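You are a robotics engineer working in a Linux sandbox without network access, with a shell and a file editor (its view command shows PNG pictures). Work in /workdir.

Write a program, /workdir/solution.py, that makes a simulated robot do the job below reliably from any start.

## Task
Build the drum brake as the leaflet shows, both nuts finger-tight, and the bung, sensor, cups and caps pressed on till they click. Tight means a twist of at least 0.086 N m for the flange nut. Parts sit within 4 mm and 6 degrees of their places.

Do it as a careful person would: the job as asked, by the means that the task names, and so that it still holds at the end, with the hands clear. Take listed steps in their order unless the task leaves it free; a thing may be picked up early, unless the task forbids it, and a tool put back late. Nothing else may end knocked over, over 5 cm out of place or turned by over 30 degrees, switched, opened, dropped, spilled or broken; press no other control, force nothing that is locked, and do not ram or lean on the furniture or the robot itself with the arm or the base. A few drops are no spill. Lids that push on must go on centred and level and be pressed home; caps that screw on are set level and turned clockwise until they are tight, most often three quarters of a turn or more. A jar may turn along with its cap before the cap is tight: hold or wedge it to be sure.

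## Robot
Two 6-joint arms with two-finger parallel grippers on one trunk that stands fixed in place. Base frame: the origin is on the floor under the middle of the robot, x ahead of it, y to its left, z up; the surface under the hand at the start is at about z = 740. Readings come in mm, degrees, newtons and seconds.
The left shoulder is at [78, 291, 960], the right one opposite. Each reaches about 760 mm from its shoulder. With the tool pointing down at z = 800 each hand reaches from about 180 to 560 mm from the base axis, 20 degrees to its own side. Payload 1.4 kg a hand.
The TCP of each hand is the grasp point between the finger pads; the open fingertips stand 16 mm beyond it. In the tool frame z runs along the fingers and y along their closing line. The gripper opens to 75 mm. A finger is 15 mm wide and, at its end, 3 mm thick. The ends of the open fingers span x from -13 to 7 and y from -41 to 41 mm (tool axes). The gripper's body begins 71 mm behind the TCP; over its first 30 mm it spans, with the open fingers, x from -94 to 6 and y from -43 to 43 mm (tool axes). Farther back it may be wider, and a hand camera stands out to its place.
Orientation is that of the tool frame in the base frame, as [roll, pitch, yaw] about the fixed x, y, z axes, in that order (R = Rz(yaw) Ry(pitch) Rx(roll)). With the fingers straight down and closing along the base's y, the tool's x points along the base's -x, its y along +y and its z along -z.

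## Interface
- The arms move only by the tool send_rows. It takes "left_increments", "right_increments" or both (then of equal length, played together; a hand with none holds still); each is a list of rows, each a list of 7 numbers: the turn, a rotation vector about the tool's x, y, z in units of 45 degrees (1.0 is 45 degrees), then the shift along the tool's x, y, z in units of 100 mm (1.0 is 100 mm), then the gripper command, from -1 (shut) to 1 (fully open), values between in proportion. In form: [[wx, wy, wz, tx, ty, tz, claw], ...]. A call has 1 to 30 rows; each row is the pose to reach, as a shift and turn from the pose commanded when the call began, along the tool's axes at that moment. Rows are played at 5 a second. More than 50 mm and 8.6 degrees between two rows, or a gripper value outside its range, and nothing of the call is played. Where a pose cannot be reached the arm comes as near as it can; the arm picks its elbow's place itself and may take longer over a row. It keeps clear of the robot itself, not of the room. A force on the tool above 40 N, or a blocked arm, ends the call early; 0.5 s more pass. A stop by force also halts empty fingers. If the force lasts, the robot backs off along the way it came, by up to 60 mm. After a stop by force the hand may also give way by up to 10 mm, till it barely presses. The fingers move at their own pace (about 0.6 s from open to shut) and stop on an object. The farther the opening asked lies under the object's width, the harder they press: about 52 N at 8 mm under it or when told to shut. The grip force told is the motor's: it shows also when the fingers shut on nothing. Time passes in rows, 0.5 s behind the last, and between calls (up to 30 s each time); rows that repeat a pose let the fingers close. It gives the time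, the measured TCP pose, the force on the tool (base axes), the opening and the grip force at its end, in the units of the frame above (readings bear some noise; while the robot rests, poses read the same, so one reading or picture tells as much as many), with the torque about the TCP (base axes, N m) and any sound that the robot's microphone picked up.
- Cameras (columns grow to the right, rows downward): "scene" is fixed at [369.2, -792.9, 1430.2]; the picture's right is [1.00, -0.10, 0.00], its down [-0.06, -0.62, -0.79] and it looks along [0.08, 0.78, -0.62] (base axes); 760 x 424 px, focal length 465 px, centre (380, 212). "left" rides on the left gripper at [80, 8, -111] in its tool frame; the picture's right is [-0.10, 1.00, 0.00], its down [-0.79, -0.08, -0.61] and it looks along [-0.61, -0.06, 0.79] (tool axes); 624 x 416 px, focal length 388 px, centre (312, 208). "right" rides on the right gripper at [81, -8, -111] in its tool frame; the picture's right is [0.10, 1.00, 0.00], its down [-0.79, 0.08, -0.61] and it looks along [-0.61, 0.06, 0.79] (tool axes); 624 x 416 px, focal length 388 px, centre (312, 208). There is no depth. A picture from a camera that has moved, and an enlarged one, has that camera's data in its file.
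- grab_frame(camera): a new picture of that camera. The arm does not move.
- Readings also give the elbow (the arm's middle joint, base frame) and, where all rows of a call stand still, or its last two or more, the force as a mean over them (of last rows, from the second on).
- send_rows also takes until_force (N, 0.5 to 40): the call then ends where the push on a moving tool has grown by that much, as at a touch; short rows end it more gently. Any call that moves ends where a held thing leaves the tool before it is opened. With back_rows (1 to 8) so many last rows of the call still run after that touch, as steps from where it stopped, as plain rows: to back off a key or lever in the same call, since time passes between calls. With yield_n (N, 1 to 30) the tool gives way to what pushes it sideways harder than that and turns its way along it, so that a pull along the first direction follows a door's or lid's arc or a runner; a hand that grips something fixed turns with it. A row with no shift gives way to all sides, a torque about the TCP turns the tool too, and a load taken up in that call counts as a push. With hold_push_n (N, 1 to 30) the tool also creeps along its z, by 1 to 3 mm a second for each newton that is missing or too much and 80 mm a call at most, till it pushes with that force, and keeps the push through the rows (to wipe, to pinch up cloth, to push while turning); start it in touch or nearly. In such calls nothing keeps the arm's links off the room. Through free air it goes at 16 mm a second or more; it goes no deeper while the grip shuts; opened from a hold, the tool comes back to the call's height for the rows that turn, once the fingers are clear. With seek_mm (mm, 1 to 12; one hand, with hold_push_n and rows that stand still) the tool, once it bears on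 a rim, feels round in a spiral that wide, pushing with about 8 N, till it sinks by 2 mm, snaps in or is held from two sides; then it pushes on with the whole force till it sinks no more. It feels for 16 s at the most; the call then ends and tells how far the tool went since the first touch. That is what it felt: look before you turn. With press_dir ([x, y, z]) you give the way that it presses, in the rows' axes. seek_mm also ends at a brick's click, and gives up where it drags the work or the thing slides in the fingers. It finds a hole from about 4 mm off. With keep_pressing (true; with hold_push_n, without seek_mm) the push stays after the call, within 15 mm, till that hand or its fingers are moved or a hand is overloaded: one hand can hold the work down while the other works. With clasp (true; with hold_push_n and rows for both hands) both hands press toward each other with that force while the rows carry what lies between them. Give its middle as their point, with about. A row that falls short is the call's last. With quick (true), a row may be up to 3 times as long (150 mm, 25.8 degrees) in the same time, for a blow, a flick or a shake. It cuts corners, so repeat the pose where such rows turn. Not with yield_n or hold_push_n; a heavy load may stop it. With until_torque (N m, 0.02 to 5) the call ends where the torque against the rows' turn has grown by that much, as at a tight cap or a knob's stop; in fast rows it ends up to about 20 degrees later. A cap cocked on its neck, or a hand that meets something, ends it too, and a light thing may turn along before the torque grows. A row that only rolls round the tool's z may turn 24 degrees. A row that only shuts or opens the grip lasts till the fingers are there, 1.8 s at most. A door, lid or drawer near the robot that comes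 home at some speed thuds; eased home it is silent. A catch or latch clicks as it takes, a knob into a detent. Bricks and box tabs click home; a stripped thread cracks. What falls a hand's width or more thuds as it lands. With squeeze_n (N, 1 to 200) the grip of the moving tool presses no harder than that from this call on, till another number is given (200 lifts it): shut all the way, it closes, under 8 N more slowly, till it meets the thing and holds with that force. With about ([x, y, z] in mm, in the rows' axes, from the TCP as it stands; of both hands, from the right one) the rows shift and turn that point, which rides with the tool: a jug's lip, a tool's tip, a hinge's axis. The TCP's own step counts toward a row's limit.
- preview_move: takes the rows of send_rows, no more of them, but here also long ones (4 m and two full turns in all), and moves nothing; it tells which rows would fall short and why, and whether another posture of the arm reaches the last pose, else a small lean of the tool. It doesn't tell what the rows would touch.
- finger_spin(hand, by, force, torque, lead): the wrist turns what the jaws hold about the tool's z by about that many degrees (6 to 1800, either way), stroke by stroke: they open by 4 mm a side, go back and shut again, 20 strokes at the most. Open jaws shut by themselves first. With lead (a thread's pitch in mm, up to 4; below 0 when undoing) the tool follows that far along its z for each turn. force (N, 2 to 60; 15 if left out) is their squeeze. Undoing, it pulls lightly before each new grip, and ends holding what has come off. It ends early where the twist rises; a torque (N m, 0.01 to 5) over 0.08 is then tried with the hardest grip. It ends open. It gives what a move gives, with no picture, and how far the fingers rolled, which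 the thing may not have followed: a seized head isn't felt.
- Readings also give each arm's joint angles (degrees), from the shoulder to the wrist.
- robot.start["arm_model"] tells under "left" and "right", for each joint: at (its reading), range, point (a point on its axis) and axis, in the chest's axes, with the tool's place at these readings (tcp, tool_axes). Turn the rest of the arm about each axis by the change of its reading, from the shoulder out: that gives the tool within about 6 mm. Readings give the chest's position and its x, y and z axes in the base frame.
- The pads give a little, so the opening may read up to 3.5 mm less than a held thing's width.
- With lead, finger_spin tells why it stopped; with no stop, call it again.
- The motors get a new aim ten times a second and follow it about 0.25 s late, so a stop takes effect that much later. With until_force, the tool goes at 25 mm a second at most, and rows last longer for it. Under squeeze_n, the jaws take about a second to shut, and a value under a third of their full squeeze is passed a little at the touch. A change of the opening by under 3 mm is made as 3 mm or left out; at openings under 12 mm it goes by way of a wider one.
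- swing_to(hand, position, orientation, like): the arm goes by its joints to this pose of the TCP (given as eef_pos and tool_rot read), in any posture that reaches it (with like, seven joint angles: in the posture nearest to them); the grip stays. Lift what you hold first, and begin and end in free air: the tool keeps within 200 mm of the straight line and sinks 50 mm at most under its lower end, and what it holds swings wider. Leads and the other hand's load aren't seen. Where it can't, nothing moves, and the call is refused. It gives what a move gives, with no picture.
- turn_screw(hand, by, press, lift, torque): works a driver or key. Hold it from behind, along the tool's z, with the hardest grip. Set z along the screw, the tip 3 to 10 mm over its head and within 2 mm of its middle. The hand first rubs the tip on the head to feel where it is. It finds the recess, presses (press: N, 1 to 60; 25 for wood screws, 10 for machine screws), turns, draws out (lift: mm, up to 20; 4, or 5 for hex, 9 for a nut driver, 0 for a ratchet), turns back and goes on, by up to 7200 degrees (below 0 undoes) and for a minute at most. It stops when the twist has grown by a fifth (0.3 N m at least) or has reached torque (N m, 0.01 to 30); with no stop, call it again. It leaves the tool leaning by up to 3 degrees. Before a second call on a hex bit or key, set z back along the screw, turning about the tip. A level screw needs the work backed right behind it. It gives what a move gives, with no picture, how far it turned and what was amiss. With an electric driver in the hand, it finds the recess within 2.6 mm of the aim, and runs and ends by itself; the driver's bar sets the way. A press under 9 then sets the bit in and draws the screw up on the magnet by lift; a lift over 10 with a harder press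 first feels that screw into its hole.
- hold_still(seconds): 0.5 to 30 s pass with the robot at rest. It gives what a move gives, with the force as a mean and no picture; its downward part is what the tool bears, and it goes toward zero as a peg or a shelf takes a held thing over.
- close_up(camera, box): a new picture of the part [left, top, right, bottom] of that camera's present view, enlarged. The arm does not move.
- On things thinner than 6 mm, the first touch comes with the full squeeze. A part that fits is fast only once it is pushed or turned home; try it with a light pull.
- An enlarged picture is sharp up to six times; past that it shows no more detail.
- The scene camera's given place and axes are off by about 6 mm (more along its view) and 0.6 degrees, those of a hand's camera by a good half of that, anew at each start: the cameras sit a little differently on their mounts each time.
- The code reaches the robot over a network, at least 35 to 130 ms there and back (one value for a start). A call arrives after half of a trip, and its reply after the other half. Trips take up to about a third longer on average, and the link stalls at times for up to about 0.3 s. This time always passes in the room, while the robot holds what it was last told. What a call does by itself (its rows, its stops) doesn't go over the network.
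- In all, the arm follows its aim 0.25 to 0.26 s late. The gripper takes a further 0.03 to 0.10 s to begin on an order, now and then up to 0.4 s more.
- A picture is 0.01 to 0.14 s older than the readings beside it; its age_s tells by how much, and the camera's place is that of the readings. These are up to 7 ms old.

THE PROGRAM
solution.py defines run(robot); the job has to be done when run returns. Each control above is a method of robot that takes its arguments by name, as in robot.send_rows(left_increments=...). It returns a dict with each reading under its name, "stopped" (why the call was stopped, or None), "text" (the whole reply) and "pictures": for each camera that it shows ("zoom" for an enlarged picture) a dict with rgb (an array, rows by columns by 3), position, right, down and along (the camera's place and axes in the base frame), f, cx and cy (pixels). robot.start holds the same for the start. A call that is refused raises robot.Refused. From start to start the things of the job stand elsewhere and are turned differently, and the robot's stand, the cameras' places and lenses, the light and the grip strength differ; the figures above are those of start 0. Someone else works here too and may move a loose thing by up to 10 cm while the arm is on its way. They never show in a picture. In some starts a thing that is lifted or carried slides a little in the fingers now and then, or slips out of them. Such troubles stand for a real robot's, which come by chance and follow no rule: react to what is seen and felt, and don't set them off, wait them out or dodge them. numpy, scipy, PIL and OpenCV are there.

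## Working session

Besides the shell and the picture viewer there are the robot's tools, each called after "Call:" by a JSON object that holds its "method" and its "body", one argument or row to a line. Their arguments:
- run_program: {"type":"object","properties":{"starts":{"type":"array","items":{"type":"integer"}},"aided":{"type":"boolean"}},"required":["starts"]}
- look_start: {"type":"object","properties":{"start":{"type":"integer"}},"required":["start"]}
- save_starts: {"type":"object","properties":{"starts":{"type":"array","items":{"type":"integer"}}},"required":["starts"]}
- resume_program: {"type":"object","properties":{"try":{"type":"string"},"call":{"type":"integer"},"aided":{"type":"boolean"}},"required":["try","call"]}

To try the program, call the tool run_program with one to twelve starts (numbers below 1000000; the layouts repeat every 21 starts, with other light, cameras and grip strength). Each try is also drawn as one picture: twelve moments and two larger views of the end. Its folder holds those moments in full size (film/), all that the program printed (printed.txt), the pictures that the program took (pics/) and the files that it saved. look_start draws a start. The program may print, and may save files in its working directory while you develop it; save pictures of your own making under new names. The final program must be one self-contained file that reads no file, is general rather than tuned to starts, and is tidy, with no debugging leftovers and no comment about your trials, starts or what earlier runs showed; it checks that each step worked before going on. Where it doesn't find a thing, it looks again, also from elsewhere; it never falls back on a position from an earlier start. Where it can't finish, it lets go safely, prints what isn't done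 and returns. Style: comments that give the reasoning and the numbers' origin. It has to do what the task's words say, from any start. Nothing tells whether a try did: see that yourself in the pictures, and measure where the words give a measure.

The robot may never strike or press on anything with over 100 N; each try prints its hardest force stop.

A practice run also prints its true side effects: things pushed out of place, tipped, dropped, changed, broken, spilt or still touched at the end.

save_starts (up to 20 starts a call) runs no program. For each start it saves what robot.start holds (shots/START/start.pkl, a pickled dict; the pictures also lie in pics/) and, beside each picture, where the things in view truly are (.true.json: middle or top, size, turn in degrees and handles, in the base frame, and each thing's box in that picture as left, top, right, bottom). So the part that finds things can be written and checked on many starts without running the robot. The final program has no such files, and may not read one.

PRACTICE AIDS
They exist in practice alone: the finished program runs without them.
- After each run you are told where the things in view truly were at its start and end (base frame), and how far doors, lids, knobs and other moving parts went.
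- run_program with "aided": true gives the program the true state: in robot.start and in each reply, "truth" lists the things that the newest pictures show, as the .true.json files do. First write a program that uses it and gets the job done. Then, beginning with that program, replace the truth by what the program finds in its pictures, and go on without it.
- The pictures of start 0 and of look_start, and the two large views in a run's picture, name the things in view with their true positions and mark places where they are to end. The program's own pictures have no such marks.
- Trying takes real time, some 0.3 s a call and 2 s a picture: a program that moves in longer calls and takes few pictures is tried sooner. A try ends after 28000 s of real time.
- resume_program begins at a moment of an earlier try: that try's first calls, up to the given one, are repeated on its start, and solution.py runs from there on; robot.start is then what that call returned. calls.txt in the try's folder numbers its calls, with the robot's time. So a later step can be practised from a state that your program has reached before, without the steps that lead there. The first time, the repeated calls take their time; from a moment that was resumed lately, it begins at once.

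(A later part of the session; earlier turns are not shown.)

```bash
cd /workdir/dev; cat src/70_job.py
```

```text
# ---------------------------------------------------------------- the job

ATTEMPTS = 16        # at one step; a part that has fallen on its head needs five of them
PITCH = 1.25         # of the M8 studs
LAST_ROLL = -108.0   # where a stroke on a nut ends, just short of the wrist's limit
TIGHT = 0.22         # N m: the task's 0.086, the wrist's friction of up to 0.07, and some to spare


def spin_pose(arm, nut, tilt, roll):
    """The tool's pose on a nut at this place, with the fingertips well above its flange."""
    x, y, _ = nut[:3, 3] - AXES[arm.side]
    return (shift(*nut[:3, 3] + 9 * UP) @ turn(z=np.degrees(np.arctan2(y, x))) @ turn(y=-tilt) @ turn(z=roll)
            @ turn(y=180) @ shift(z=-14))


def strokes_for(arms, stud):
    """The arm, its tilt and its strokes' span for a nut on this stud.

    Strokes by a multiple of 60 degrees meet the flats again. The wrist stands 44 mm beside the tool's axis, so that long
    ones take more reach; within 20 mm of its full stretch, the elbow swings too wildly. The pads put up with a lean of
    a few degrees."""
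    for tilt, span, arm in product(range(16), (180, 120, 60), arms):
        if (tilt <= 2 or span == 60) and all(arm.strain(spin_pose(arm, stud, tilt, LAST_ROLL + roll), -20) < np.inf
                                             for roll in range(0, span + 1, 15)):
            return arm, tilt, span
    raise Mishap("its stud is out of reach")


class Job:
    """Moves the parts and builds the brake."""

    def __init__(self, robot):
        self.scene = Scene(robot)
        self.finder = Finder(self.scene)
        self.plan = None   # the latest one

    # ------------------------------------------------------------ taking and leaving

    def go(self, arm, goal):
        self.scene.use(arm)
        if not arm.travel(goal):
            self.scene.failures.append(goal)
            raise Mishap("the hand didn't get there")

    def pick(self, thing, plan):
        """Takes a part and lifts it, unless it lies so far from where it was believed that the plan no longer holds.
        A part that is only to be towed stays on the table."""
        scene, arm, grasp, self.plan = self.scene, plan.arm, plan.grasp, plan

        def goal(lift, out=1):
            return shift(*plan.way_in * out + lift * UP) @ thing.pose @ plan.first @ grasp.tool

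        def give_up(reason):
            if thing.holder:
                thing.pose, thing.holder, arm.load = thing.place @ inv(plan.first), None, None
            scene.failures.append(goal(0, 0))
            arm.open_to(plan.openings[0])
            for lift in (3, above):
                arm.glide(goal(lift), 10)
            self.finder.lose(thing, True)
            raise Mishap(reason)

        def check(quality):
            if quality < SEEN:
                self.finder.mirages.append((thing.kind, thing.middle))
                self.finder.lose(thing, False)
                raise Mishap("it isn't where it was seen")

        def look(lenience):
            if plan.blind:   # the plate then tells where the hand is
                scene.look(arm, [scene.plate])
            else:
                check(scene.look(arm, [thing], thing.corners, NUDGED) + lenience)

        if plan.blind:
            check(self.finder.inspect(thing, NUDGED))
        arm.set_width(plan.openings[0])
        above = thing.corners[:, 2].max() + 6 - apply(goal(0), FINGER_SIDE)[:, 2].min()
        self.go(arm, goal(above + 12) @ shift(z=-22))   # back along the tool, so that a tilted camera has it in view
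        look(0)
        if norm(thing.corners - apply(plan.start, thing.kind.shape.corners)).max() > 6:
            return False
        arm.glide(goal(above))
        look(0.1)   # the fingers now hide some of it
        arm.settle(goal(above), 3, 4)
        for out in (1, 0) if plan.way_in.any() else (0,):
            if arm.glide(arm.steady(goal(0.5, out), 1), 5, until_force=TOUCH) and arm.short_of(goal(0, out)) > 3.5:
                give_up("something is in the fingers' way")
        arm.settle(goal(0, 0), 2, 0.9)
        arm.open_to(0)
        if not -4.5 < arm.width - grasp.grip.width < 2:
            give_up("the fingers didn't get hold of it")
        # The fingers have pushed it into line; along them it is where it was seen.
        point, start, plan.start = grasp.grip.point, arm.tool, thing.pose
        held = apply(inv(start) @ thing.pose @ plan.first, point) * (1, 0, 1)
        thing.restart(shift(*held - apply(inv(grasp.tool), point)) @ inv(grasp.tool), 1, 0.3, 1, 0.7, 1, 0.7)
        thing.holder, arm.load, arm.gripped = arm, thing, arm.width
        for lift, step in [(2, 10)] * int(plan.way_out.any()) + [(40, 20)] * (not plan.towed):
            raised = shift(*plan.way_out + lift * UP) @ start
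            if arm.glide(raised, step, until_force=PULL) and arm.short_of(raised) > 12:
                give_up("it is stuck")
        scene.look(arm, [thing], thing.corners, SLID)
        return True

    def release(self, thing, plan, fall):
        arm, place = plan.arm, thing.place
        self.scene.belief.tie(thing.rows, thing.slope(), spread(0.5, 0.5, 0.7, 1, 1, 0.5))
        thing.pose, thing.holder, arm.load = shift(z=-fall) @ place @ inv(plan.last), None, None
        thing.belief.tie(thing.rows, thing.belief.widen(thing.rows, carry(plan.last)), np.zeros((6, 6)))
        arm.open_to(plan.openings[1])
        arm.glide(shift(z=45) @ arm.tool, 15)

    def set_down(self, thing, plan):
        """Stands a held part on the table. The touch tells the height better than the arm does."""
        scene, arm = self.scene, plan.arm

        def goal(lift):
            return shift(z=lift) @ plan.goal @ plan.last @ inv(thing.pose)

        if not plan.towed:
            self.go(arm, goal(20))
            scene.look(arm, [scene.plate, thing], None, SLID)
            arm.glide(goal(6), 8)
            arm.glide(arm.steady(goal(-10), 1), 4, until_force=6)
        self.release(thing, plan, 0)
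        thing.restart(levelled(thing.pose, plan.goal), 3, 3, 0.3, 0.2, 0.2, 3)
        if lean(plan.goal) > 10:   # it may have rolled on
            self.finder.lose(thing, True)
        else:
            scene.look(arm, [thing], thing.corners)

    # ------------------------------------------------------------ fitting

    def carriers(self, kind, seat):
        """The seated parts whose pins it goes onto, each with its pin's place in the plate's frame."""
        return [(thing, np.array([x, y, seat[2] + kind.travel])) for carrier, x, y in kind.pegs
                for thing in self.scene.things if thing.kind is carrier and norm(np.subtract((x, y), seat[:2])) < kind.size]

    def seat_of(self, kind, seat):
        """Where a part belongs: as in the leaflet, but following the pins that it goes onto."""
        plate, pose = self.scene.plate.pose, shift(*seat)
        pins = [(pin, apply(inv(plate) @ thing.pose, pin - thing.seat)) for thing, pin in self.carriers(kind, seat)]
        if pins:
            drawn, found = (np.array(points) * (1, 1, 0) for points in zip(*pins))
            lines = [complex(*(points[-1] - points[0])[:2]) for points in (drawn, found)]
            yaw = np.angle(lines[1] * lines[0].conjugate(), deg=True)
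            pose = shift(*found.mean(0)) @ turn(z=yaw) @ shift(*-drawn.mean(0)) @ pose
        return plate @ pose

    def sits(self, thing, seat, more=0.0):
        """Whether all of a part is within the task's 4 mm of its seat, down on it or but so much higher, and level. For
        a small one, its axis tells."""
        kind, off = thing.kind, inv(self.seat_of(thing.kind, seat)) @ thing.pose
        points = kind.shape.corners if kind.size > 20 else np.outer((0, 2), kind.middle)
        misses = [apply(off @ turned, points) - points for turned in kind.turns(360)]
        return (off[2, 3] < kind.highest + more and (kind.size < 20 or lean(off) < 4) and any(
            norm(miss[:, :2]).max() < 4 and np.abs(miss[:, 2]).max() < max(kind.highest, 3.2) + more for miss in misses))

    def push_home(self, thing):
        """Presses on a part's top with the shut fingers. Tells whether it clicked."""
        scene, arm = self.scene, self.scene.arm
        rot = shift(*-arm.tool[:3, 3]) @ arm.tool
        tip = min(apply(rot, FINGER_SIDE), key=lambda point: point[2])

        def goal(lift):
            return shift(*apply(thing.pose, (0, 0, 2 * thing.kind.middle[2])) - tip + lift * UP) @ rot

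        arm.open_to(18 if thing.kind is CUP else 0)   # a cup's rim is pressed on both sides of the pin
        arm.glide(goal(8))
        scene.look(arm, [scene.plate, thing], thing.corners)
        arm.glide(goal(-2), 3)
        clicked = arm.press()
        arm.glide(goal(30), 15)
        return clicked

    def screw_home(self, thing, seat):
        """Spins a nut that stands on its stud down, stroke by stroke, till it is tight on its seat."""
        scene, trim = self.scene, np.zeros(3)
        arm, tilt, span = strokes_for(scene.arms, self.seat_of(NUT, seat))

        def height():
            return (thing.pose - self.seat_of(NUT, seat))[2, 3]

        def goal(roll, lift=0.0):
            return spin_pose(arm, shift(z=max(height(), 0) + lift) @ self.seat_of(NUT, seat), tilt, roll)

        def rolled():
            return stance_of(arm.side, arm.tool @ inv(arm.bend))[5]

        def roll_to(last, step, **options):
            rolls = np.linspace(rolled(), last, int(np.ceil(abs(last - rolled()) / step)) + 1)[1:]
            return arm.send([shift(*trim) @ pose_of(arm.side, arm.stance_for(goal(roll))) for roll in rolls],
                            quick=step > ROW_TURN, **options)

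        def resists():
            """A stop may come from the joints' friction, so the twist is read at rest. It grows by 0.02 N m a degree."""
            for _ in range(4):
                if rolled() > LAST_ROLL - 2:
                    arm.send([arm.command @ turn(z=4)] * 3)
                if arm.twist > TIGHT:
                    return True
            return False

        first, pace = LAST_ROLL + span, min(span / 6, 15)
        arm.set_width(23)
        self.go(arm, goal(first, 20))
        scene.look(arm, [scene.plate, thing], thing.corners)
        arm.glide(goal(first), 5, until_force=TOUCH)
        trim += (arm.command - arm.reading)[:3, 3]
        for stroke in range(1, 10 * 360 // span):   # it takes six turns
            trim += np.clip(0.5 * (goal(first) - arm.tool)[:3, 3], -1.5, 1.5)
            arm.open_to(0)
            if arm.width < 10.5:
                raise Mishap("the fingers have ridden up on it")
            near = height() < 1 + PITCH * span / 360
            tight = near and stroke > 1 and arm.twist > TIGHT / 2 and resists()
            for _ in range(12):
                if tight or rolled() < LAST_ROLL + 10 or not roll_to(LAST_ROLL, 7 if near else pace, until_torque=0.13):
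                    break
                tight = resists()
            arm.open_to(23)
            turned = first - rolled()
            thing.pose = shift(z=-min(PITCH * turned / 360, max(height(), 0))) @ thing.pose @ turn(z=-turned)
            thing.doubt(0.05, 0.05, 0.2, 0.05, 0.05, 10)
            if not tight:
                roll_to(first, pace)
            if near or tight or stroke * span % 360 == 0:
                scene.look(arm, [scene.plate, thing], thing.corners)
            if tight:
                break
        arm.glide(shift(z=30) @ arm.tool, 10)
        thing.fast = tight and height() < 2.5
        if not thing.fast and height() < 4:   # too far down the thread to be taken off
            raise Mishap("it isn't tight yet")

    def put(self, thing, plan, seat):
        """Lowers a held part onto its seat by eye, presses it home if it is to click, and lets it go."""
        scene, arm, kind = self.scene, plan.arm, thing.kind
        carriers = list(dict.fromkeys(thing for thing, _ in self.carriers(kind, seat)))
        # A tilted hand slides a little the way that its fingers point as soon as it pushes, so it aims short of the seat.
        trim = np.clip(-2.5 * (plan.goal @ plan.last @ plan.grasp.tool)[:3, 2], -1.2, 1.2) * (1, 1, 0)

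        def height():
            return (thing.place - self.seat_of(kind, seat))[2, 3]

        def miss():
            return (thing.place - self.seat_of(kind, seat))[:3, 3] * (1, 1, 0)

        def goal(lift):
            """Down among the pins, the hand isn't swung about for a small part's lean. Nor is it ever swung out of the
            arm's reach: a part that has turned in the fingers then goes on leaning by a few degrees."""
            down = kind.size < 20 and height() < kind.travel - 2 and norm(miss()) < 10
            slid = np.clip(to_twist(plan.grasp.tool @ thing.pose)[3:5], -8, 8)
            for share in (0, 0.5, 1):
                tool = arm.steady(self.seat_of(kind, seat) @ plan.last @ turn(*share * slid) @ inv(thing.pose),
                                  90 if down else np.degrees(0.4 / kind.size), thing.pose[:3, 3])
                if arm.strain(shift(z=kind.drop) @ tool, 4, 5) < np.inf:
                    return shift(z=lift) @ tool
            raise Mishap("it has turned too far in the fingers")

        def look():
            points = np.r_[thing.corners, apply(self.seat_of(kind, seat) @ plan.last, kind.shape.corners)]
            return scene.look(arm, [scene.plate, *carriers, thing], points, SLID)

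        def has_room():
            width = plan.grasp.grip.width
            return clearance(goal(kind.drop), Site(scene, thing, plan.goal, True).points, width, width + 2) > -1

        def sinks():
            """Works it down its pins, pushing with no more than about 13 N. Tells whether it got there."""
            arm.glide(goal(kind.drop + 2), 6, until_force=12)
            for _ in range(3):
                arm.wriggle(goal(max(kind.drop, height() - 7) - 2), 0.8, 6, 0.5, thing.middle)
                look()
                down = kind.clicks or height() < kind.drop + 3
                if down and (norm(miss()) < 1.5 or kind.screws) or norm(miss()) > 5:
                    break
                arm.ease()
            return down and norm(miss()) < 3.5

        for carrier in carriers:   # they have some play
            carrier.doubt(0.3, 0.3, 0.05, 0.05, 0.05, 0.3)
        self.go(arm, goal(kind.travel + 16))
        arm.clicked = False
        scene.look(arm, [scene.plate, *carriers, thing], None, SLID)
        for attempt in range(7):
            arm.glide(goal(kind.travel + 4), 8)
            if look() < 0.3 or not has_room():
                raise Mishap("it has slid too far in the fingers")
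            arm.wriggle(shift(*trim) @ goal(kind.travel - 5), 1 + 0.2 * attempt, 9)
            look()
            if arm.clicked:
                break
            if height() > kind.travel - 2 and not (kind.clicks and norm(miss()) < 0.9):
                trim -= np.clip(0.4 * miss(), -1.5, 1.5)   # on its way down, the arm strays the same way each time
            elif norm(miss()) < 5 and (kind.clicks and height() < 6 or sinks()):
                break
            if height() < kind.travel - 2:
                arm.glide(shift(z=kind.travel + 6 - height()) @ arm.tool, 8, until_force=PULL)
            arm.glide(goal(kind.travel + 14), 8)
        else:
            scene.failures.append(goal(kind.drop))
            raise Mishap("it doesn't go onto its seat")
        thing.fast = kind.clicks and arm.press(28)
        arm.ease()
        look()
        self.release(thing, plan, 0 if kind.fastens and not thing.fast else height())
        seen = look() > 0.55
        if seen and kind.clicks and not thing.fast and self.sits(thing, seat, kind.travel - 3):
            thing.fast = self.push_home(thing)
        if not (thing.fast or seen and self.sits(thing, seat) or self.finder.confirm(thing, SLID)):
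            self.finder.lose(thing, True)
            raise Mishap("it didn't stay on its seat")

    # ------------------------------------------------------------ step by step

    def loose(self, kind):
        return [thing for thing in self.scene.things if thing.kind is kind and not thing.seat]

    def empty_hand(self):
        """Puts down what is still held after a mishap, or takes note that it has fallen."""
        for thing in [thing for thing in self.scene.things if thing.holder]:
            if thing.holder.load:
                self.set_down(thing, plan_retreat(self.scene, thing, self.plan))
            else:
                self.finder.lose(thing, True)

    def advance(self, kind, seat):
        """Makes the next move that brings a part of this kind nearer to this seat."""
        scene, goal = self.scene, shift(z=kind.drop) @ self.seat_of(kind, seat)
        plans = [(plan_step(scene, thing, goal), thing) for thing in self.loose(kind)]
        # What has fallen on the plate may be in the way, so it goes first.
        plan, thing = min([one for one in plans if one[0]], default=(None, None),
                          key=lambda one: (not scene.on_plate(one[1].middle), one[0].cost))
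        if not plan:
            plan, thing = plan_way_out(scene, plans[0][1])
        if not plan:   # it may have been seen wrongly
            self.finder.mirages.append((kind, thing.middle))
            self.finder.lose(thing, True)
            raise Mishap("there is no way to take it")
        if self.pick(thing, plan):
            if plan.goal is goal:
                self.put(thing, plan, seat)
            else:
                self.set_down(thing, plan)

    def fit(self, kind, seat):
        """Brings a part of this kind to this seat, whatever happens on the way. Tells whether it worked."""
        for _ in range(ATTEMPTS):
            try:
                self.empty_hand()
                if not self.loose(kind) and kind not in self.finder.clues:
                    self.finder.look_for(kind)
                for lost in list(self.finder.clues):
                    self.finder.look_for(lost)
                for thing in self.loose(kind):
                    if kind.screws and self.sits(thing, seat):
                        self.screw_home(thing, seat)
                    if thing.fast if kind.fastens else self.sits(thing, seat):
                        thing.seat = seat
                        return True
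                if not self.loose(kind):
                    break
                self.advance(kind, seat)
            except Mishap as mishap:
                print(f"{kind.name}: {mishap}")
        return False

    def open_steps(self):
        done = [(thing.kind, thing.seat) for thing in self.scene.things]
        return [(kind, seat) for kind in STEPS for seat in kind.seats if (kind, seat) not in done]

    def recheck(self):
        """After a pop, gives up the part that has been pulled off again: the one that fits its seat worst."""
        if any(arm.popped for arm in self.scene.arms):
            fits = [(self.finder.inspect(thing), thing) for thing in self.scene.things if thing.seat and thing.kind.clicks]
            quality, thing = min(fits, key=lambda one: one[0], default=(1, None))
            if quality < SEEN:
                print(f"{thing.kind.name}: it has come off")
                self.finder.lose(thing, True)
        for arm in self.scene.arms:
            arm.popped = False

    def build(self):
        """Takes the steps in their order, as far as they work."""
        self.finder.find_plate()
        self.finder.survey()
        for _ in range(2 * len(self.open_steps())):   # a step may have to be done again
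            for kind, seat in self.open_steps()[:1]:
                if not self.fit(kind, seat):
                    raise Mishap(f"the {kind.name} couldn't be fitted")
                self.recheck()

    def withdraw(self):
        """Leaves the hands empty and clear of the work."""
        arm = self.scene.arm
        with suppress(Mishap):
            self.empty_hand()
        with suppress(Mishap):
            if arm.load:
                arm.load = None
                arm.open_to(arm.width + 10)
            self.scene.park(arm)


def run(robot):
    job = Job(robot)
    try:
        job.build()
    except Mishap as mishap:
        print(f"Stopped: {mishap}.")
    finally:
        job.withdraw()
    left = [kind.name for kind, _ in job.open_steps()]
    print(f"Not fitted: {', '.join(left)}." if left else "The brake is built.")
```

```bash
cd /workdir/dev; cat dcfg.py drop.py; cat dv.py; cat lg.py; cat ck.py; cat rs.py
```

```text
SEED=0; ONLY=[3]; SHARE=0.8
def TIMES(step,rng): return 3
# ---- dev tail: lets parts fall on their way to the seat
_put=Job.put; _drops={}
def put(self,thing,plan,seat):
    if 'rng' not in _G: _G['rng']=np.random.default_rng(int(_G['robot'].start['pictures']['scene']['rgb'].sum())+SEED)
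    rng,step=_G['rng'],_G['step']
    if step not in _drops: _drops[step]=int(TIMES(step,rng))
    if _drops[step]>0:
        _drops[step]-=1; arm=plan.arm
        way=arm.way_over(shift(z=thing.kind.travel+16)@self.seat_of(thing.kind,seat)@plan.last@inv(thing.pose),FLOOR+55)
        k=int(rng.integers(2,max(3,int(SHARE*len(way))))); L('DROP',thing.kind.name,k,len(way))
        _held=arm.load; arm.load=None
        rows=[to_twist(inv(arm.command)@p) for p in way[:k+1]]; w=float(np.clip((arm.width+7)/37.5-1,-1,1))
        arm.act(way[k],**{arm.side+'_increments':[[*map(float,np.r_[s[3:]/45,s[:3]/100,-1 if i<k-2 else w])] for i,s in enumerate(rows)]})
        arm.open_to(arm.width+7); arm.load=_held; arm.open_to(0)
        L('NOT DROPPED')
    return _put(self,thing,plan,seat)
Job.put=put
if ONLY:
    _open=Job.open_steps
    Job.open_steps=lambda s:[x for x in _open(s) if _ALL.index(x) in ONLY]
def _truth(s,r,b,t,m):
    for x in _G['robot'].last.get('truth') or []:
        if norm(np.array(x['centre'])-t.middle)<40: L('   TRUTH',x['name'],x['centre'],x['yaw'],x['tilt'])
_wrap(Finder,'confirm',_truth)
_pw=plan_way_out
def plan_way_out(scene,thing):
    p,t=_pw(scene,thing); L('WAY OUT',t.kind.name,p and ('%s cost %.1f to'%(p.arm.side,p.cost),p.goal[:3,3],'lean %.0f sink %.1f'%(lean(p.goal),p.grasp.grip.sink))); return p,t
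def _cl(s,r,b,one): L('CLOSER',one.kind.name,one.middle,'%.0f %.2f ->'%(lean(one.place),one.score),r.middle,'%.0f %.2f'%(lean(r.place),r.score))
_wrap(Finder,'closer',_cl)
# ---- dev tail: logging, overlays, checkpoints
import os as _os, io as _io, sys as _sys
np.set_printoptions(suppress=True,precision=1,linewidth=220,floatmode='fixed')
_log=open('log.txt','w')
def L(*a): print(*a,file=_log,flush=True)
_KINDS={k.name:k for k in STEPS+[TRAY,PLATE,DISH]}
class _P(_pk.Pickler):
    def persistent_id(s,o):
        if isinstance(o,Kind): return 'K'+o.name
        if isinstance(o,Rec): return 'R'
        if isinstance(o,type) and globals().get(o.__name__) is o and o.__module__==__name__: return 'C'+o.__name__
class _U(_pk.Unpickler):
    def persistent_load(s,i): return _G['robot'] if i=='R' else globals()[i[1:]] if i[0]=='C' else _KINDS[i[1:]]
_G={}
def ckpt(job,step):
    for a in job.scene.arms: a.lens.layers={}
    with open('ck_%03d.pkl'%_G['robot'].n,'wb') as f: _P(f).dump((job,step))
    L('#### ckpt call',_G['robot'].n,'step',step,'t',_G['robot'].t,'cpu %.0f'%_time.process_time(),'rss',_rss())
def _rss():
    import resource; return resource.getrusage(0).ru_maxrss//1000
def _wrap(cls,name,after=None,before=None):
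    f=getattr(cls,name)
    def g(s,*a,**k):
        b=before(s,*a,**k) if before else None
        r=f(s,*a,**k)
        if after: after(s,r,b,*a,**k)
        return r
    setattr(cls,name,g)
def _meas(s,q,b,arm,pic,thing,*a,**k):
    d=to_twist(inv(b[0])@inv(arm.camera)@thing.place); d[:3]=thing.place[:3,:3]@d[:3]
    L('    see',thing.kind.name[:10],'q%.2f'%q,*(('moved',d) if np.abs(d).max()>.7 else ()))
    if not hasattr(pic,'img'): pic.img=(255*(pic.rgb/255.)**.7).astype(np.uint8); pic.num=_G['robot'].n
    if q:
        for x,y in np.round(Edges(pic,thing.kind.shape,inv(arm.camera)@thing.place,b[1],350).pixels).astype(int): pic.img[y,x]=(0,255,255) if thing.kind is PLATE else (255,0,255)
    cv2.imwrite('o_%04d.jpg'%pic.num,pic.img[...,::-1],[1,92])
_wrap(Scene,'measure',_meas,lambda s,arm,pic,thing,*a,**k:(inv(arm.camera)@thing.place,s.around(arm,thing.middle,thing.kind.size,thing)))
def _sent(s,r,b,aim,**k):
    t=_G['robot'].last['text']
    extra=[l for l in t.split('\n') if not l.startswith(('left_','right_','left joints','right joints','chest','time_s','truth','stop')) and l.strip()]
    k={x:y for x,y in k.items() if x!='press_dir' and 'incre' not in x}
    _G['last']='f%s w%.1f'%(s.force,s.width)+(' STOP '+str(r)[:110] if r else '')+(' '+str(k) if k else '')+(' TEXT '+' | '.join(extra)[:400] if extra else '')
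    if not _G.get('in'): L(_G['robot'].n,' send',s.side[0],s.tool[:3,3],'r%.0f tw%.2f'%(s.joints[5],s.twist),_G['last'])
_wrap(Arm,'act',_sent)
def _in(s,*a,**k): _G['in']=1; return s.tool
def _went(name):
    def after(s,r,b,goal,*a,**k):
        _G['in']=0; L(_G['robot'].n,'',name,s.side[0],'by',goal[:3,3]-b[:3,3],'miss',s.tool[:3,3]-goal[:3,3],'%.1f'%norm(to_twist(inv(goal)@s.tool)[3:]),_G['last'])
    return after
for _n in ('glide','travel','wriggle'): _wrap(Arm,_n,_went(_n),_in)
def _looked(s,r,b,arm,things,*a,**k):
    j=_G.get('job'); t=things[-1]
    if j and _G.get('seat') and t.kind is _G['seat'][0] and s.plate in things:
        p=inv(j.seat_of(*_G['seat']))@t.place
        p=min((p@x for x in t.kind.turns(1)),key=lambda p:abs(heading(p))); L('      OFF',to_twist(p))
_wrap(Scene,'look',_looked)
_pm=plan_step
def plan_step(scene,thing,last):
    p=_pm(scene,thing,last); first=thing.pose
    L('plan',thing.kind.name,first[:3,3],'%.0f %.0f'%(heading(first),lean(first)),'NONE' if not p else '%s cost %.1f lean %.0f w%.0f in %.0f out %.0f'%(p.arm.side,p.cost,180-lean(p.grasp.tool),p.grasp.grip.width,norm(p.way_in),norm(p.way_out)),'' if not p else (stance_of(p.arm.side,first@p.first@p.grasp.tool)[3:],stance_of(p.arm.side,p.goal@p.last@p.grasp.tool)[3:]),p and p.openings,'RELAY %s'%p.goal[:2,3] if p and p.goal is not last else '')
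    return p
_print=print
def print(*a,**k):
    if 'file' not in k: L('PRINT',_G['robot'].n,*a)
    _print(*a,**k)
def _took(s,t,b,one): L('FOUND',t.kind.name,t.middle,'%.0f %.0f'%(heading(t.pose),lean(t.pose)),'score %.2f'%one.score,'rough'*int(one.rough))
_wrap(Finder,'take',_took)
_wrap(Finder,'confirm',lambda s,r,b,t,m:L('CONFIRM',t.kind.name,r,t.middle,'%.0f %.0f'%(heading(t.pose),lean(t.pose))))
_wrap(Finder,'look_for',lambda s,r,b,k:L('LOOKED for',k.name,r,'calls',_G['robot'].n-b[0],'cpu %.0f'%(_time.process_time()-b[1])),lambda s,k:(_G['robot'].n,_time.process_time()))
_wrap(Job,'push_home',lambda s,r,b,t:L('PUSH_HOME',r))
_ALL=[(k,s) for k in STEPS for s in k.seats]
class _Done(BaseException): pass
def _fitting(job,kind,seat):
    i=_ALL.index((kind,seat)); ckpt(job,i); _G['job']=job; _G['seat']=kind,seat; _G['step']=i
    if i>=LAST: raise _Done
    L('=====',i,kind.name)
def _fitted(job,ok,b,kind,seat):
    L('=====',ok,[to_twist(inv(job.scene.plate.pose@shift(*x.seat))@x.pose) for x in job.scene.things if x.seat==seat and x.kind is kind])
_wrap(Job,'fit',_fitted,_fitting)
_run=run
def run(robot):
    global Job
    robot=_G['robot']=Rec(robot)
    if RESUME:
        job,first=_U(open(RESUME,'rb')).load(); robot.n=int(RESUME.split('_')[-1][:-4])
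        Finder.find_plate=Finder.survey=lambda s:None
        Job.__new__=lambda *a:job; Job.__init__=lambda *a:None
    try: _run(robot)
    except _Done: pass
    except Exception:
        import traceback; L(traceback.format_exc()); print(traceback.format_exc()[-700:])
    L('#### end call',robot.n,'t',robot.t,'cpu %.0f'%_time.process_time(),'rss',_rss())
Arm.clicked=Arm.popped=False
"""lg.py RUN START [from_step [to_step]] [-v]: condensed log"""
import sys,glob,re
v='-v' in sys.argv; a=[x for x in sys.argv[1:] if x!='-v']
d=glob.glob('/workdir/runs/%03d_start%s'%(int(a[0]),a[1]))[0]
lo=int(a[2]) if len(a)>2 else -1; hi=int(a[3]) if len(a)>3 else (lo if len(a)>2 else 99); step=-1
for l in open(d+'/log.txt'):
    m=re.match(r'===== (\d+) ',l)
    if m: step=int(m[1])
    if not lo<=step<=hi: continue
    l=re.sub(r' +',' ',l.rstrip()).replace('[ ','[')
    l=re.sub(r'STOP stopped in (row \d+) \(\w+ hand\): (the force on the tool|the) ',r'STOP \1 ',l); l=re.sub(r'; the commanded pose.*?(?= \{|$)','',l)
    if v or re.search(r'=====|plan|PRINT|FOUND|CONFIRM|LOOKED|PUSH|DROP|TEXT|STOP|Error|OFF|wriggle',l): print(l[:260 if 'TEXT' in l else 170])
"""loads a checkpoint with the current sol.py"""
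import sys,glob,pickle,sol
from rp import *
sys.modules['solution']=sol
_K={k.name:k for k in STEPS+[TRAY,PLATE,DISH]}
class U(pickle.Unpickler):
    def persistent_load(s,i): return None if i=='R' else getattr(sol,i[1:]) if i[0]=='C' else _K[i[1:]]
def cks(run,start): return sorted(glob.glob('/workdir/runs/%03d_start%d/ck_*.pkl'%(run,start)),key=lambda f:int(f.split('_')[-1][:-4]))
def load(run,start,step):
    for f in cks(run,start):
        job,s=U(open(f,'rb')).load()
        if s==step: return job
ALL=[(k,s) for k in STEPS for s in k.seats]
def at(run,start,n):
    job,r=U(open('/tmp/job_%d_%d_%d.pkl'%(run,start,n),'rb')).load(); arm=job.scene.arm
    return job,arm,(Picture(next(iter(dec(r[2])['pictures'].values())),arm.white) if r[2].get('pictures') else None)
"""rs.py RUN START N: replays from the last checkpoint before call N up to it; pickles the job to /tmp/job_RUN_START_N.pkl"""
import sys,os,glob,pickle,types,tempfile,re,numpy as np
from rp import records,dec
run,start=int(sys.argv[1]),int(sys.argv[2]); NS=sorted(map(int,sys.argv[3:])); R=records(run,start); d=glob.glob('/workdir/runs/%03d_start%d'%(run,start))[0]
src=open(d+'/solution.py').read(); old=re.search(r"RESUME='(.*)'",src)[1]; base=int(old.split('_')[-1][:-4]) if old else 0
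cks=[(int(f.split('_')[-1][:-4]),f) for f in glob.glob(d+'/ck_*.pkl')]; c,f=max(x for x in cks if x[0]<NS[0])
if c==base and old: f=old
os.chdir(tempfile.mkdtemp())
class Done(BaseException): pass
class Rb:
    start=dec(R[0][2]); i=c-base
    class Refused(Exception): pass
    def __getattr__(s,name):
        def call(**k):
            if s.i+base in NS:
                for a in m._G['job'].scene.arms: a.lens.layers={}
                with open('/tmp/job_%d_%d_%d.pkl'%(run,start,s.i+base),'wb') as o: m._P(o).dump((m._G['job'],R[s.i]))
                if s.i+base==NS[-1]: raise Done
            s.i+=1
            assert R[s.i][0]==name,(s.i,name,R[s.i][0]); return dec(R[s.i][2])
        return call
m=types.ModuleType('solution'); sys.modules['solution']=m
exec(compile(src,'s','exec'),m.__dict__); m.RESUME=f
try: m.run(Rb())
except Done: print('ok')
```

```bash
cd /workdir/dev; cat h3.py; echo ------; cat h4.py; echo -----; cat h5.py; ls ../runs | tail -30
```

```text
from ck import *
ims=[]
for n in (101,118,137):
    job,arm,pic=at(47,33,n); sc=job.scene; kind=CYLINDER
    near=np.array([387,88,755.]) if n<130 else np.array([395,74,755.])
    ss=sc.search(arm,pic,[CYLINDER],True,near); rows=[]
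    colour = pic.likeness(kind.paint) * (1 - pic.likeness("table"))
    for s in ss: rows.append((s.place[:3,2],s.score,(colour * pic.covered(kind.shape.at(inv(arm.camera) @ s.place))).sum(),s.middle,s.rough,s.place))
    rows=sorted(rows,key=lambda r:-r[1]*r[2])
    for r in rows[:4]: print(n,r[0],'%.2f %.0f'%r[1:3],*r[3:5])
    r=next(r for r in rows if abs(r[0][2])<.5)
    ims.append(np.hstack([draw(pic,kind.shape,inv(arm.camera)@r[5],arm.hand(),most=600),(255*np.dstack([pic.likeness('table'),pic.likeness('grey'),pic.likeness('black')])).astype(np.uint8)]))
cv2.imwrite('../v/a.png',np.vstack(ims)[...,::-1])
------
from ck import *
def cyl(zc=20,fx=26,fy=28,top=9.7,low=.4,tip=38.2,pr=5.2,b0=33,br=9.9,lip=13.6,ly=24,r=13):
    end=[(0,-tip),(pr-1,-tip),(pr,-tip+1),(pr,-b0),(br,-b0),(lip,-ly),(r,-ly)]
    body=lathe(end+[(a,-z) for a,z in end[::-1]],"metal metal metal black black black grey black black black metal metal metal",count=32,creases=(1,4,5,8,9,12))
    return body.at(shift(z=zc)@ALONG_Y)+slab(oblong(fx,fy,1),low,top,"grey")
base=dict(zc=20,fx=25.5,fy=27.6,top=11.6,low=.4,tip=38.2,pr=5.2)
views=[]
def add(job,arm,pic,c,yaw):
    res=[]
    for dx in (-3,0,3):
      for dy in (-3,0,3):
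        p=shift(c[0]+dx,c[1]+dy,753)@turn(z=yaw)@turn(y=-88)@shift(z=-17)
        res.append(fit_shape(pic,cyl(**base),inv(arm.camera)@p,spread(3,3,3,2,2,2),arm.hand()))
    views.append((pic,max(res,key=lambda f:f.quality).pose,arm.hand(),arm.camera))
for n in (168,170,190,198): add(*at(46,57,n),(452,231),-12)
for n in (101,103,105,107): add(*at(47,33,n),(387,87),233)
for n in (118,120,122,124,126): add(*at(47,33,n),(388,90),233)
def score(show=0,**k):
    sh=cyl(**k); q=[]; ims=[]
    for pic,pose,oth,cam in views:
        p=pose@shift(z=20-k.get('zc',20))
        for _ in range(2): f=fit_shape(pic,sh,p,spread(.4,.4,.4,1,1.5,1),oth); p=f.pose
        q.append((f.quality,f.edges.agreement(pic,p[None],1.0,200)[0]))
        if show:
            print('%.1f'%lean(cam@p),end=' '); c=pic.project(apply(p,(0,0,12))).astype(int); im=draw(pic,sh,p,oth,scale=2,most=700); x,y=np.clip(2*c-(210,200),0,(1248-420,832-400)); ims.append(im[y:y+400,x:x+420])
    if show: cv2.imwrite('../v/a.png',np.vstack([np.hstack([ims[i] for i in r]) for r in ((1,2,3),(5,6,11))])[...,::-1])
    return np.array(q).mean(0)
np.set_printoptions(precision=3)
cur=score(**base); print(cur)
for rnd in range(2):
  for k in list(base)[1:5]:
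    for d in (-.4,.4) if rnd==0 else (-.2,.2):
        while True:
            t=dict(base); t[k]+=d; s=score(**t)
            if s.sum()>cur.sum()+.002: base,cur=t,s; print(k,round(t[k],2),s,flush=True)
            else: break
print(base); score(1,**base)
-----
from ck import *
import sol
for run,s in ((44,21),(44,33),(44,35),(44,44),(46,50),(46,52),(46,58)):
    job=load(run,s,3); sc=job.scene; t=job.loose(CYLINDER)[0]; goal=job.seat_of(CYLINDER,CYLINDER.seats[0]); out=[]
    for sw,sink in ((0,10),(5,9),(10,7.5),(15,6),(20,5)):
        CYLINDER.grips=bar_grips(20,26,sink,(0,),(-sw,sw)); grasps_of.cache_clear()
        p=plan_move(sc,t,t.pose,goal,True)
        out.append('%d: -'%sw if not p else '%d: %.1f %s l%.0f ex%.0f'%(sw,p.cost,p.arm.side[0],180-lean(p.grasp.tool),p.arm.excess(p.arm.stance_for(goal@p.last@p.grasp.tool))))
    print(s,' | '.join(out))
041_start37
042_start37
043_start29
044_start21
044_start33
044_start35
044_start38
044_start39
044_start40
044_start44
044_start45
044_start48
044_start49
045_start35
046_start43
046_start46
046_start47
046_start50
046_start51
046_start52
046_start53
046_start55
046_start57
046_start58
047_start21
047_start33
047_start35
047_start44
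047_start50
047_start57
```

```bash
cd /workdir/dev; for s in 21 50; do echo "######## $s"; grep -E "=====|plan|PRINT|FOUND|CONFIRM|LOOKED|DROP|CLOSER|TRUTH|WAY OUT|Error" ../runs/047_start$s/log.txt | sed -e 's/  */ /g' | sed -n '/===== 3/,$p' | cut -c1-170; done
```

```text
######## 21
===== 3 wheel cylinder
plan wheel cylinder [451.1 299.1 740.0] 176 0 left cost 4.5 lean 23 w26 in 0 out 0 (array([ 15.4, -17.5, 72.2]), array([ 22.8, -4.5, 109.3])) (46, 46) 
DROP wheel cylinder 12 21
PRINT 65 wheel cylinder: a move was refused: row 1 steps farther than a row can; nothing moved
CLOSER wheel cylinder [527.1 290.8 752.0] 99 0.71 -> [528.0 290.2 753.5] 99 0.53
FOUND wheel cylinder [528.0 290.2 753.5] -13 99 score 0.53 rough
CONFIRM wheel cylinder True [527.2 290.3 753.0] -16 98
 TRUTH wheel cylinder [526.0, 295.0, 753.0] -106.0 88
LOOKED for wheel cylinder True calls 8 cpu 23
plan wheel cylinder [543.1 285.7 755.4] -16 98 NONE None 
WAY OUT wheel cylinder ('left cost 8.6 to', array([314.3, 40.0, 743.9]), 'lean 20 sink 3.5')
CLOSER wheel cylinder [324.5 40.2 758.5] 10 0.58 -> [325.1 38.1 756.8] 0 0.57
FOUND wheel cylinder [325.1 38.1 756.8] 22 0 score 0.57 
CONFIRM wheel cylinder True [326.4 38.7 756.9] 22 0
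 TRUTH wheel cylinder [327.0, 42.0, 757.0] 112.0 0
LOOKED for wheel cylinder True calls 8 cpu 21
plan wheel cylinder [326.4 38.7 740.1] 22 0 left cost 4.4 lean 21 w26 in 0 out 0 (array([-16.6, -14.0, -30.4]), array([ 21.5, -0.2, 110.5])) (46, 46) 
DROP wheel cylinder 25 33
PRINT 110 wheel cylinder: it has slipped out of the fingers
CLOSER wheel cylinder [495.1 -16.4 781.7] 86 0.65 -> [497.0 -15.6 781.7] 87 0.57
FOUND wheel cylinder [497.0 -15.6 781.7] -60 87 score 0.57 rough
CONFIRM wheel cylinder True [495.7 -16.3 781.1] -146 90
 TRUTH wheel cylinder [499.0, -14.0, 781.0] -140.0 88
LOOKED for wheel cylinder True calls 8 cpu 30
plan wheel cylinder [484.8 -3.5 781.1] -146 90 NONE None 
WAY OUT wheel cylinder ('right cost 7.5 to', array([314.3, 40.0, 743.9]), 'lean 20 sink 6.0')
CLOSER wheel cylinder [341.4 38.0 756.8] 13 0.55 -> [339.4 33.6 753.4] 88 0.45
FOUND wheel cylinder [339.4 33.6 753.4] -14 88 score 0.45 rough
CONFIRM wheel cylinder True [339.1 35.0 754.4] -15 88
 TRUTH wheel cylinder [343.0, 38.0, 753.0] -90.0 88
LOOKED for wheel cylinder True calls 9 cpu 21
plan wheel cylinder [322.3 35.1 754.0] -15 88 NONE None 
WAY OUT wheel cylinder ('left cost 3.2 to', array([314.3, 40.0, 743.9]), 'lean 20 sink 6.0')
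CLOSER wheel cylinder [329.1 43.4 758.5] 10 0.57 -> [330.4 42.0 756.8] 0 0.59
FOUND wheel cylinder [330.4 42.0 756.8] 30 0 score 0.59 
CONFIRM wheel cylinder True [330.3 41.9 756.9] 30 0
 TRUTH wheel cylinder [333.0, 45.0, 757.0] -60.0 0
LOOKED for wheel cylinder True calls 8 cpu 20
plan wheel cylinder [330.3 41.8 740.1] 30 0 left cost 4.4 lean 21 w26 in 0 out 0 (array([-15.2, -15.7, -24.9]), array([ 21.4, -0.2, 110.5])) (46, 46) 
PRINT 174 wheel cylinder: it has slipped out of the fingers
CLOSER wheel cylinder [331.0 36.3 756.8] 0 0.57 -> [332.1 35.0 756.8] 0 0.58
FOUND wheel cylinder [332.1 35.0 756.8] 30 0 score 0.58 
CONFIRM wheel cylinder True [332.5 35.4 756.8] 30 0
 TRUTH wheel cylinder [335.0, 38.0, 757.0] -59.0 0
LOOKED for wheel cylinder True calls 8 cpu 23
plan wheel cylinder [332.4 35.3 740.0] 30 0 left cost 4.4 lean 21 w26 in 0 out 0 (array([-15.0, -15.9, -24.1]), array([ 21.4, -0.2, 110.4])) (46, 46) 
DROP wheel cylinder 15 32
PRINT 196 wheel cylinder: it has slipped out of the fingers
CLOSER wheel cylinder [335.7 18.4 754.4] 90 0.59 -> [336.1 14.5 756.8] 0 0.38
FOUND wheel cylinder [336.1 14.5 756.8] 57 0 score 0.38 
CONFIRM wheel cylinder True [333.2 13.1 756.0] 57 0
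 TRUTH wheel cylinder [340.0, 19.0, 753.0] -33.0 88
LOOKED for wheel cylinder True calls 8 cpu 25
plan wheel cylinder [333.2 13.2 739.2] 57 0 left cost 5.8 lean 3 w26 in 0 out 0 (array([ 0.6, -2.8, 11.0]), array([ 1.4, -2.7, 27.7])) (46, 46) RELAY [340.0 120.0]
PRINT 213 wheel cylinder: the fingers didn't get hold of it
CLOSER wheel cylinder [334.1 13.2 754.1] 93 0.49 -> [332.3 10.3 756.8] 0 0.42
FOUND wheel cylinder [332.3 10.3 756.8] 57 0 score 0.42 
CONFIRM wheel cylinder True [331.5 9.9 756.3] 57 0
 TRUTH wheel cylinder [339.0, 17.0, 753.0] -33.0 88
LOOKED for wheel cylinder True calls 8 cpu 22
plan wheel cylinder [331.5 9.9 739.5] 57 0 left cost 5.8 lean 20 w26 in 0 out 0 (array([20.2, 1.8, 13.5]), array([18.4, 8.4, 32.4])) (46, 46) RELAY [340.0 120.0]
PRINT 230 wheel cylinder: the fingers didn't get hold of it
CLOSER wheel cylinder [333.6 11.0 755.0] 92 0.50 -> [332.0 8.0 756.8] 0 0.40
FOUND wheel cylinder [332.0 8.0 756.8] 57 0 score 0.40 
CONFIRM wheel cylinder True [331.2 8.3 756.5] 57 0
 TRUTH wheel cylinder [338.0, 16.0, 753.0] -33.0 88
LOOKED for wheel cylinder True calls 8 cpu 20
plan wheel cylinder [331.2 8.3 739.7] 57 0 right cost 6.0 lean 3 w26 in 0 out 0 (array([ 3.1, 0.0, 92.1]), array([ 1.6, -2.5, 33.0])) (46, 46) RELAY [320.0 40.0]
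PRINT 250 wheel cylinder: the fingers didn't get hold of it
CLOSER wheel cylinder [333.3 11.3 754.5] 94 0.61 -> [332.5 13.1 757.0] 84 0.43
FOUND wheel cylinder [332.5 13.1 757.0] -123 84 score 0.43 rough
CONFIRM wheel cylinder True [333.2 13.5 757.1] 73 92
 TRUTH wheel cylinder [338.0, 14.0, 753.0] -32.0 88
LOOKED for wheel cylinder True calls 8 cpu 18
plan wheel cylinder [342.0 27.8 757.6] 73 92 right cost 7.5 lean 55 w26 in 0 out 0 (array([ 41.6, -27.6, -90.2]), array([ 51.1, -25.2, 49.6])) (34, 34) RELAY [320.0 40.0]
PRINT 260 wheel cylinder: the hand didn't get there
plan wheel cylinder [342.0 27.8 757.6] 73 92 right cost 7.7 lean 50 w26 in 0 out 0 (array([ 41.8, 6.8, -74.3]), array([ 29.2, -43.2, 32.5])) (34, 34) RELAY [320.0 40.0]
PRINT 268 wheel cylinder: something is in the fingers' way
CLOSER wheel cylinder [334.3 15.9 754.0] 95 0.59 -> [334.0 16.8 755.9] 86 0.51
FOUND wheel cylinder [334.0 16.8 755.9] -120 86 score 0.51 rough
CONFIRM wheel cylinder True [334.2 18.0 756.8] 74 92
 TRUTH wheel cylinder [339.0, 18.0, 753.0] -28.0 88
LOOKED for wheel cylinder True calls 8 cpu 19
plan wheel cylinder [342.1 32.8 757.3] 74 92 right cost 7.9 lean 50 w26 in 0 out 0 (array([41.5, 3.5, 93.4]), array([ 50.0, -2.0, -91.7])) (34, 34) RELAY [340.0 100.0]
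PRINT 287 wheel cylinder: something is in the fingers' way
CLOSER wheel cylinder [338.0 20.2 754.3] 95 0.58 -> [338.6 21.3 756.6] 84 0.52
FOUND wheel cylinder [338.6 21.3 756.6] -128 84 score 0.52 rough
CONFIRM wheel cylinder True [338.4 21.8 756.6] 123 90
 TRUTH wheel cylinder [342.0, 22.0, 753.0] -35.0 88
LOOKED for wheel cylinder True calls 8 cpu 18
plan wheel cylinder [348.0 35.6 756.6] 123 90 right cost 7.9 lean 55 w26 in 0 out 0 (array([ 34.1, 36.1, 101.5]), array([ 55.2, 6.6, -63.9])) (34, 34) RELAY [340.0 120.0]
PRINT 303 wheel cylinder: something is in the fingers' way
CLOSER wheel cylinder [340.4 22.3 753.7] 96 0.61 -> [339.8 22.2 756.3] 85 0.49
FOUND wheel cylinder [339.8 22.2 756.3] -135 85 score 0.49 rough
CONFIRM wheel cylinder True [339.4 23.5 756.8] -147 88
 TRUTH wheel cylinder [343.0, 23.0, 753.0] -38.0 88
LOOKED for wheel cylinder True calls 8 cpu 17
plan wheel cylinder [349.7 36.8 756.3] -147 88 right cost 7.4 lean 54 w26 in 0 out 0 (array([ 39.1, -21.7, -87.9]), array([ 46.6, -31.3, 45.0])) (34, 34) RELAY [320.0 40.
PRINT 319 wheel cylinder: something is in the fingers' way
CLOSER wheel cylinder [341.9 25.6 753.5] 96 0.57 -> [342.0 24.8 755.9] 85 0.50
FOUND wheel cylinder [342.0 24.8 755.9] -127 85 score 0.50 rough
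CONFIRM wheel cylinder True [340.0 24.6 757.2] 79 91
 TRUTH wheel cylinder [345.0, 26.0, 753.0] -33.0 88
LOOKED for wheel cylinder True calls 8 cpu 18
plan wheel cylinder [349.3 38.6 757.6] 79 91 right cost 8.2 lean 50 w26 in 0 out 0 (array([ 40.5, 9.8, -75.1]), array([ 24.1, -45.4, 28.8])) (34, 34) RELAY [320.0 40.0]
PRINT 335 wheel cylinder: something is in the fingers' way
===== False []
PRINT 335 Stopped: the wheel cylinder couldn't be fitted.
PRINT 336 Not fitted: wheel cylinder.
######## 50
===== 3 wheel cylinder
plan wheel cylinder [398.4 200.9 740.0] 151 0 left cost 3.4 lean 22 w26 in 0 out 0 (array([ 5.1, -21.2, 59.7]), array([ 19.2, -10.4, 108.4])) (46, 46) 
DROP wheel cylinder 3 18
PRINT 57 wheel cylinder: a move was refused: row 1 steps farther than a row can; nothing moved
CLOSER wheel cylinder [403.7 200.2 757.4] 10 0.68 -> [406.6 199.4 756.8] 0 0.62
FOUND wheel cylinder [406.6 199.4 756.8] 94 0 score 0.62 
CONFIRM wheel cylinder True [405.7 198.5 756.7] 94 0
 TRUTH wheel cylinder [405.0, 202.0, 757.0] 4.0 0
LOOKED for wheel cylinder True calls 8 cpu 23
plan wheel cylinder [405.8 198.6 739.9] 94 0 left cost 3.2 lean 22 w26 in 0 out 0 (array([-13.2, -17.2, 7.1]), array([ 19.2, -10.4, 108.4])) (34, 46) 
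DROP wheel cylinder 15 26
PRINT 80 wheel cylinder: it has slipped out of the fingers
CLOSER wheel cylinder [463.7 95.4 782.0] 8 0.56 -> [464.1 94.4 781.5] 10 0.52
FOUND wheel cylinder [464.1 94.4 781.5] 63 10 score 0.52 rough
CONFIRM wheel cylinder True [463.5 95.8 781.4] 62 12
 TRUTH wheel cylinder [463.0, 94.0, 787.0] -27.0 126
LOOKED for wheel cylinder True calls 8 cpu 33
plan wheel cylinder [461.9 98.8 764.9] 62 12 left cost 5.8 lean 25 w26 in 0 out 0 (array([ 5.7, -13.1, -1.3]), array([25.4, 0.4, 53.7])) (46, 46) RELAY [ 340.0 -100.0]
PRINT 98 wheel cylinder: the fingers didn't get hold of it
CLOSER wheel cylinder [464.8 98.5 782.8] 9 0.62 -> [465.7 97.8 781.1] 10 0.55
FOUND wheel cylinder [465.7 97.8 781.1] 63 10 score 0.55 rough
CONFIRM wheel cylinder True [465.3 97.7 781.3] 64 10
 TRUTH wheel cylinder [465.0, 97.0, 787.0] -27.0 119
LOOKED for wheel cylinder True calls 8 cpu 33
plan wheel cylinder [462.3 97.8 764.7] 64 10 left cost 5.7 lean 39 w26 in 0 out 0 (array([ 25.9, -18.8, 4.3]), array([31.6, 23.5, 57.5])) (34, 46) RELAY [ 340.0 -100.0]
PRINT 118 wheel cylinder: the fingers didn't get hold of it
CLOSER wheel cylinder [463.5 96.7 785.8] 11 0.58 -> [467.1 95.9 780.9] 9 0.59
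FOUND wheel cylinder [467.1 95.9 780.9] 68 9 score 0.59 rough
CONFIRM wheel cylinder True [465.8 94.2 780.9] 71 21
 TRUTH wheel cylinder [465.0, 94.0, 785.0] -22.0 83
LOOKED for wheel cylinder True calls 8 cpu 32
plan wheel cylinder [461.4 90.2 765.3] 71 21 left cost 5.5 lean 20 w26 in 0 out 0 (array([-9.5, 0.3, 4.5]), array([ 10.8, 16.9, -33.2])) (46, 46) RELAY [320.0 0.0]
PRINT 136 wheel cylinder: the fingers didn't get hold of it
CLOSER wheel cylinder [465.7 97.6 782.7] 10 0.55 -> [467.2 97.5 781.1] 9 0.58
FOUND wheel cylinder [467.2 97.5 781.1] 70 9 score 0.58 rough
CONFIRM wheel cylinder True [466.2 97.2 780.8] 69 10
 TRUTH wheel cylinder [466.0, 96.0, 785.0] -20.0 83
LOOKED for wheel cylinder True calls 8 cpu 31
plan wheel cylinder [464.1 99.4 764.3] 69 10 left cost 6.2 lean 23 w26 in 0 out 0 (array([ 3.1, -15.3, 3.4]), array([23.0, -3.4, 52.4])) (42, 46) RELAY [ 340.0 -100.0]
PRINT 154 wheel cylinder: the fingers didn't get hold of it
CLOSER wheel cylinder [467.9 99.3 780.5] 9 0.57 -> [467.6 98.0 780.7] 10 0.53
FOUND wheel cylinder [467.6 98.0 780.7] 69 10 score 0.53 rough
CONFIRM wheel cylinder True [467.2 99.7 781.1] 68 15
 TRUTH wheel cylinder [467.0, 98.0, 785.0] -21.0 83
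LOOKED for wheel cylinder True calls 8 cpu 35
plan wheel cylinder [465.7 103.6 764.8] 68 15 left cost 5.3 lean 20 w26 in 0 out 0 (array([9.2, 9.0, 6.2]), array([ 12.7, -15.8, -41.6])) (34, 46) RELAY [320.0 0.0]
PRINT 170 wheel cylinder: something is in the fingers' way
CLOSER wheel cylinder [469.0 96.0 785.9] 3 0.67 -> [470.0 95.3 784.5] 3 0.68
FOUND wheel cylinder [470.0 95.3 784.5] 65 3 score 0.68 rough
CONFIRM wheel cylinder True [469.6 95.2 784.3] 65 1
 TRUTH wheel cylinder [470.0, 97.0, 785.0] -25.0 1
LOOKED for wheel cylinder True calls 8 cpu 34
plan wheel cylinder [469.3 95.2 767.5] 65 1 left cost 5.9 lean 50 w26 in 0 out 0 (array([ 47.4, -13.2, 8.8]), array([36.9, 36.1, 58.0])) (46, 46) RELAY [ 340.0 -100.0]
plan wheel cylinder [ 343.2 -102.5 740.2] 90 0 left cost 3.5 lean 19 w26 in 0 out 0 (array([ 1.8, -18.9, 43.5]), array([ 18.1, -6.3, 109.5])) (46, 46) 
DROP wheel cylinder 4 21
PRINT 204 wheel cylinder: it has slipped out of the fingers
CLOSER wheel cylinder [ 336.8 -292.1 759.3] 12 0.41 -> [ 338.9 -300.2 753.5] 90 0.44
FOUND wheel cylinder [ 338.9 -300.2 753.5] 14 90 score 0.44 rough
CONFIRM wheel cylinder True [ 338.7 -300.0 753.8] 70 88
 TRUTH wheel cylinder [339.0, -300.0, 753.0] -3.0 88
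LOOKED for wheel cylinder True calls 11 cpu 20
plan wheel cylinder [ 337.8 -316.8 753.3] 70 88 NONE None 
WAY OUT wheel cylinder ('right cost 3.1 to', array([ 340.0, -105.7, 743.9]), 'lean 20 sink 6.0')
CLOSER wheel cylinder [342.5 -95.3 756.8] 0 0.68 -> [342.8 -93.7 756.8] 0 0.58
FOUND wheel cylinder [342.8 -93.7 756.8] 107 0 score 0.58 
CONFIRM wheel cylinder True [342.3 -92.5 756.8] 107 0
 TRUTH wheel cylinder [342.0, -93.0, 757.0] 17.0 0
LOOKED for wheel cylinder True calls 8 cpu 17
plan wheel cylinder [342.3 -92.5 740.0] 107 0 left cost 3.5 lean 19 w26 in 0 out 0 (array([ 7.2, -17.7, 60.0]), array([ 18.1, -6.3, 109.4])) (46, 46) 
===== True [array([-0.4, -0.2, -0.6, 0.6, 0.3, -0.2])]
PRINT 265 The brake is built.
```

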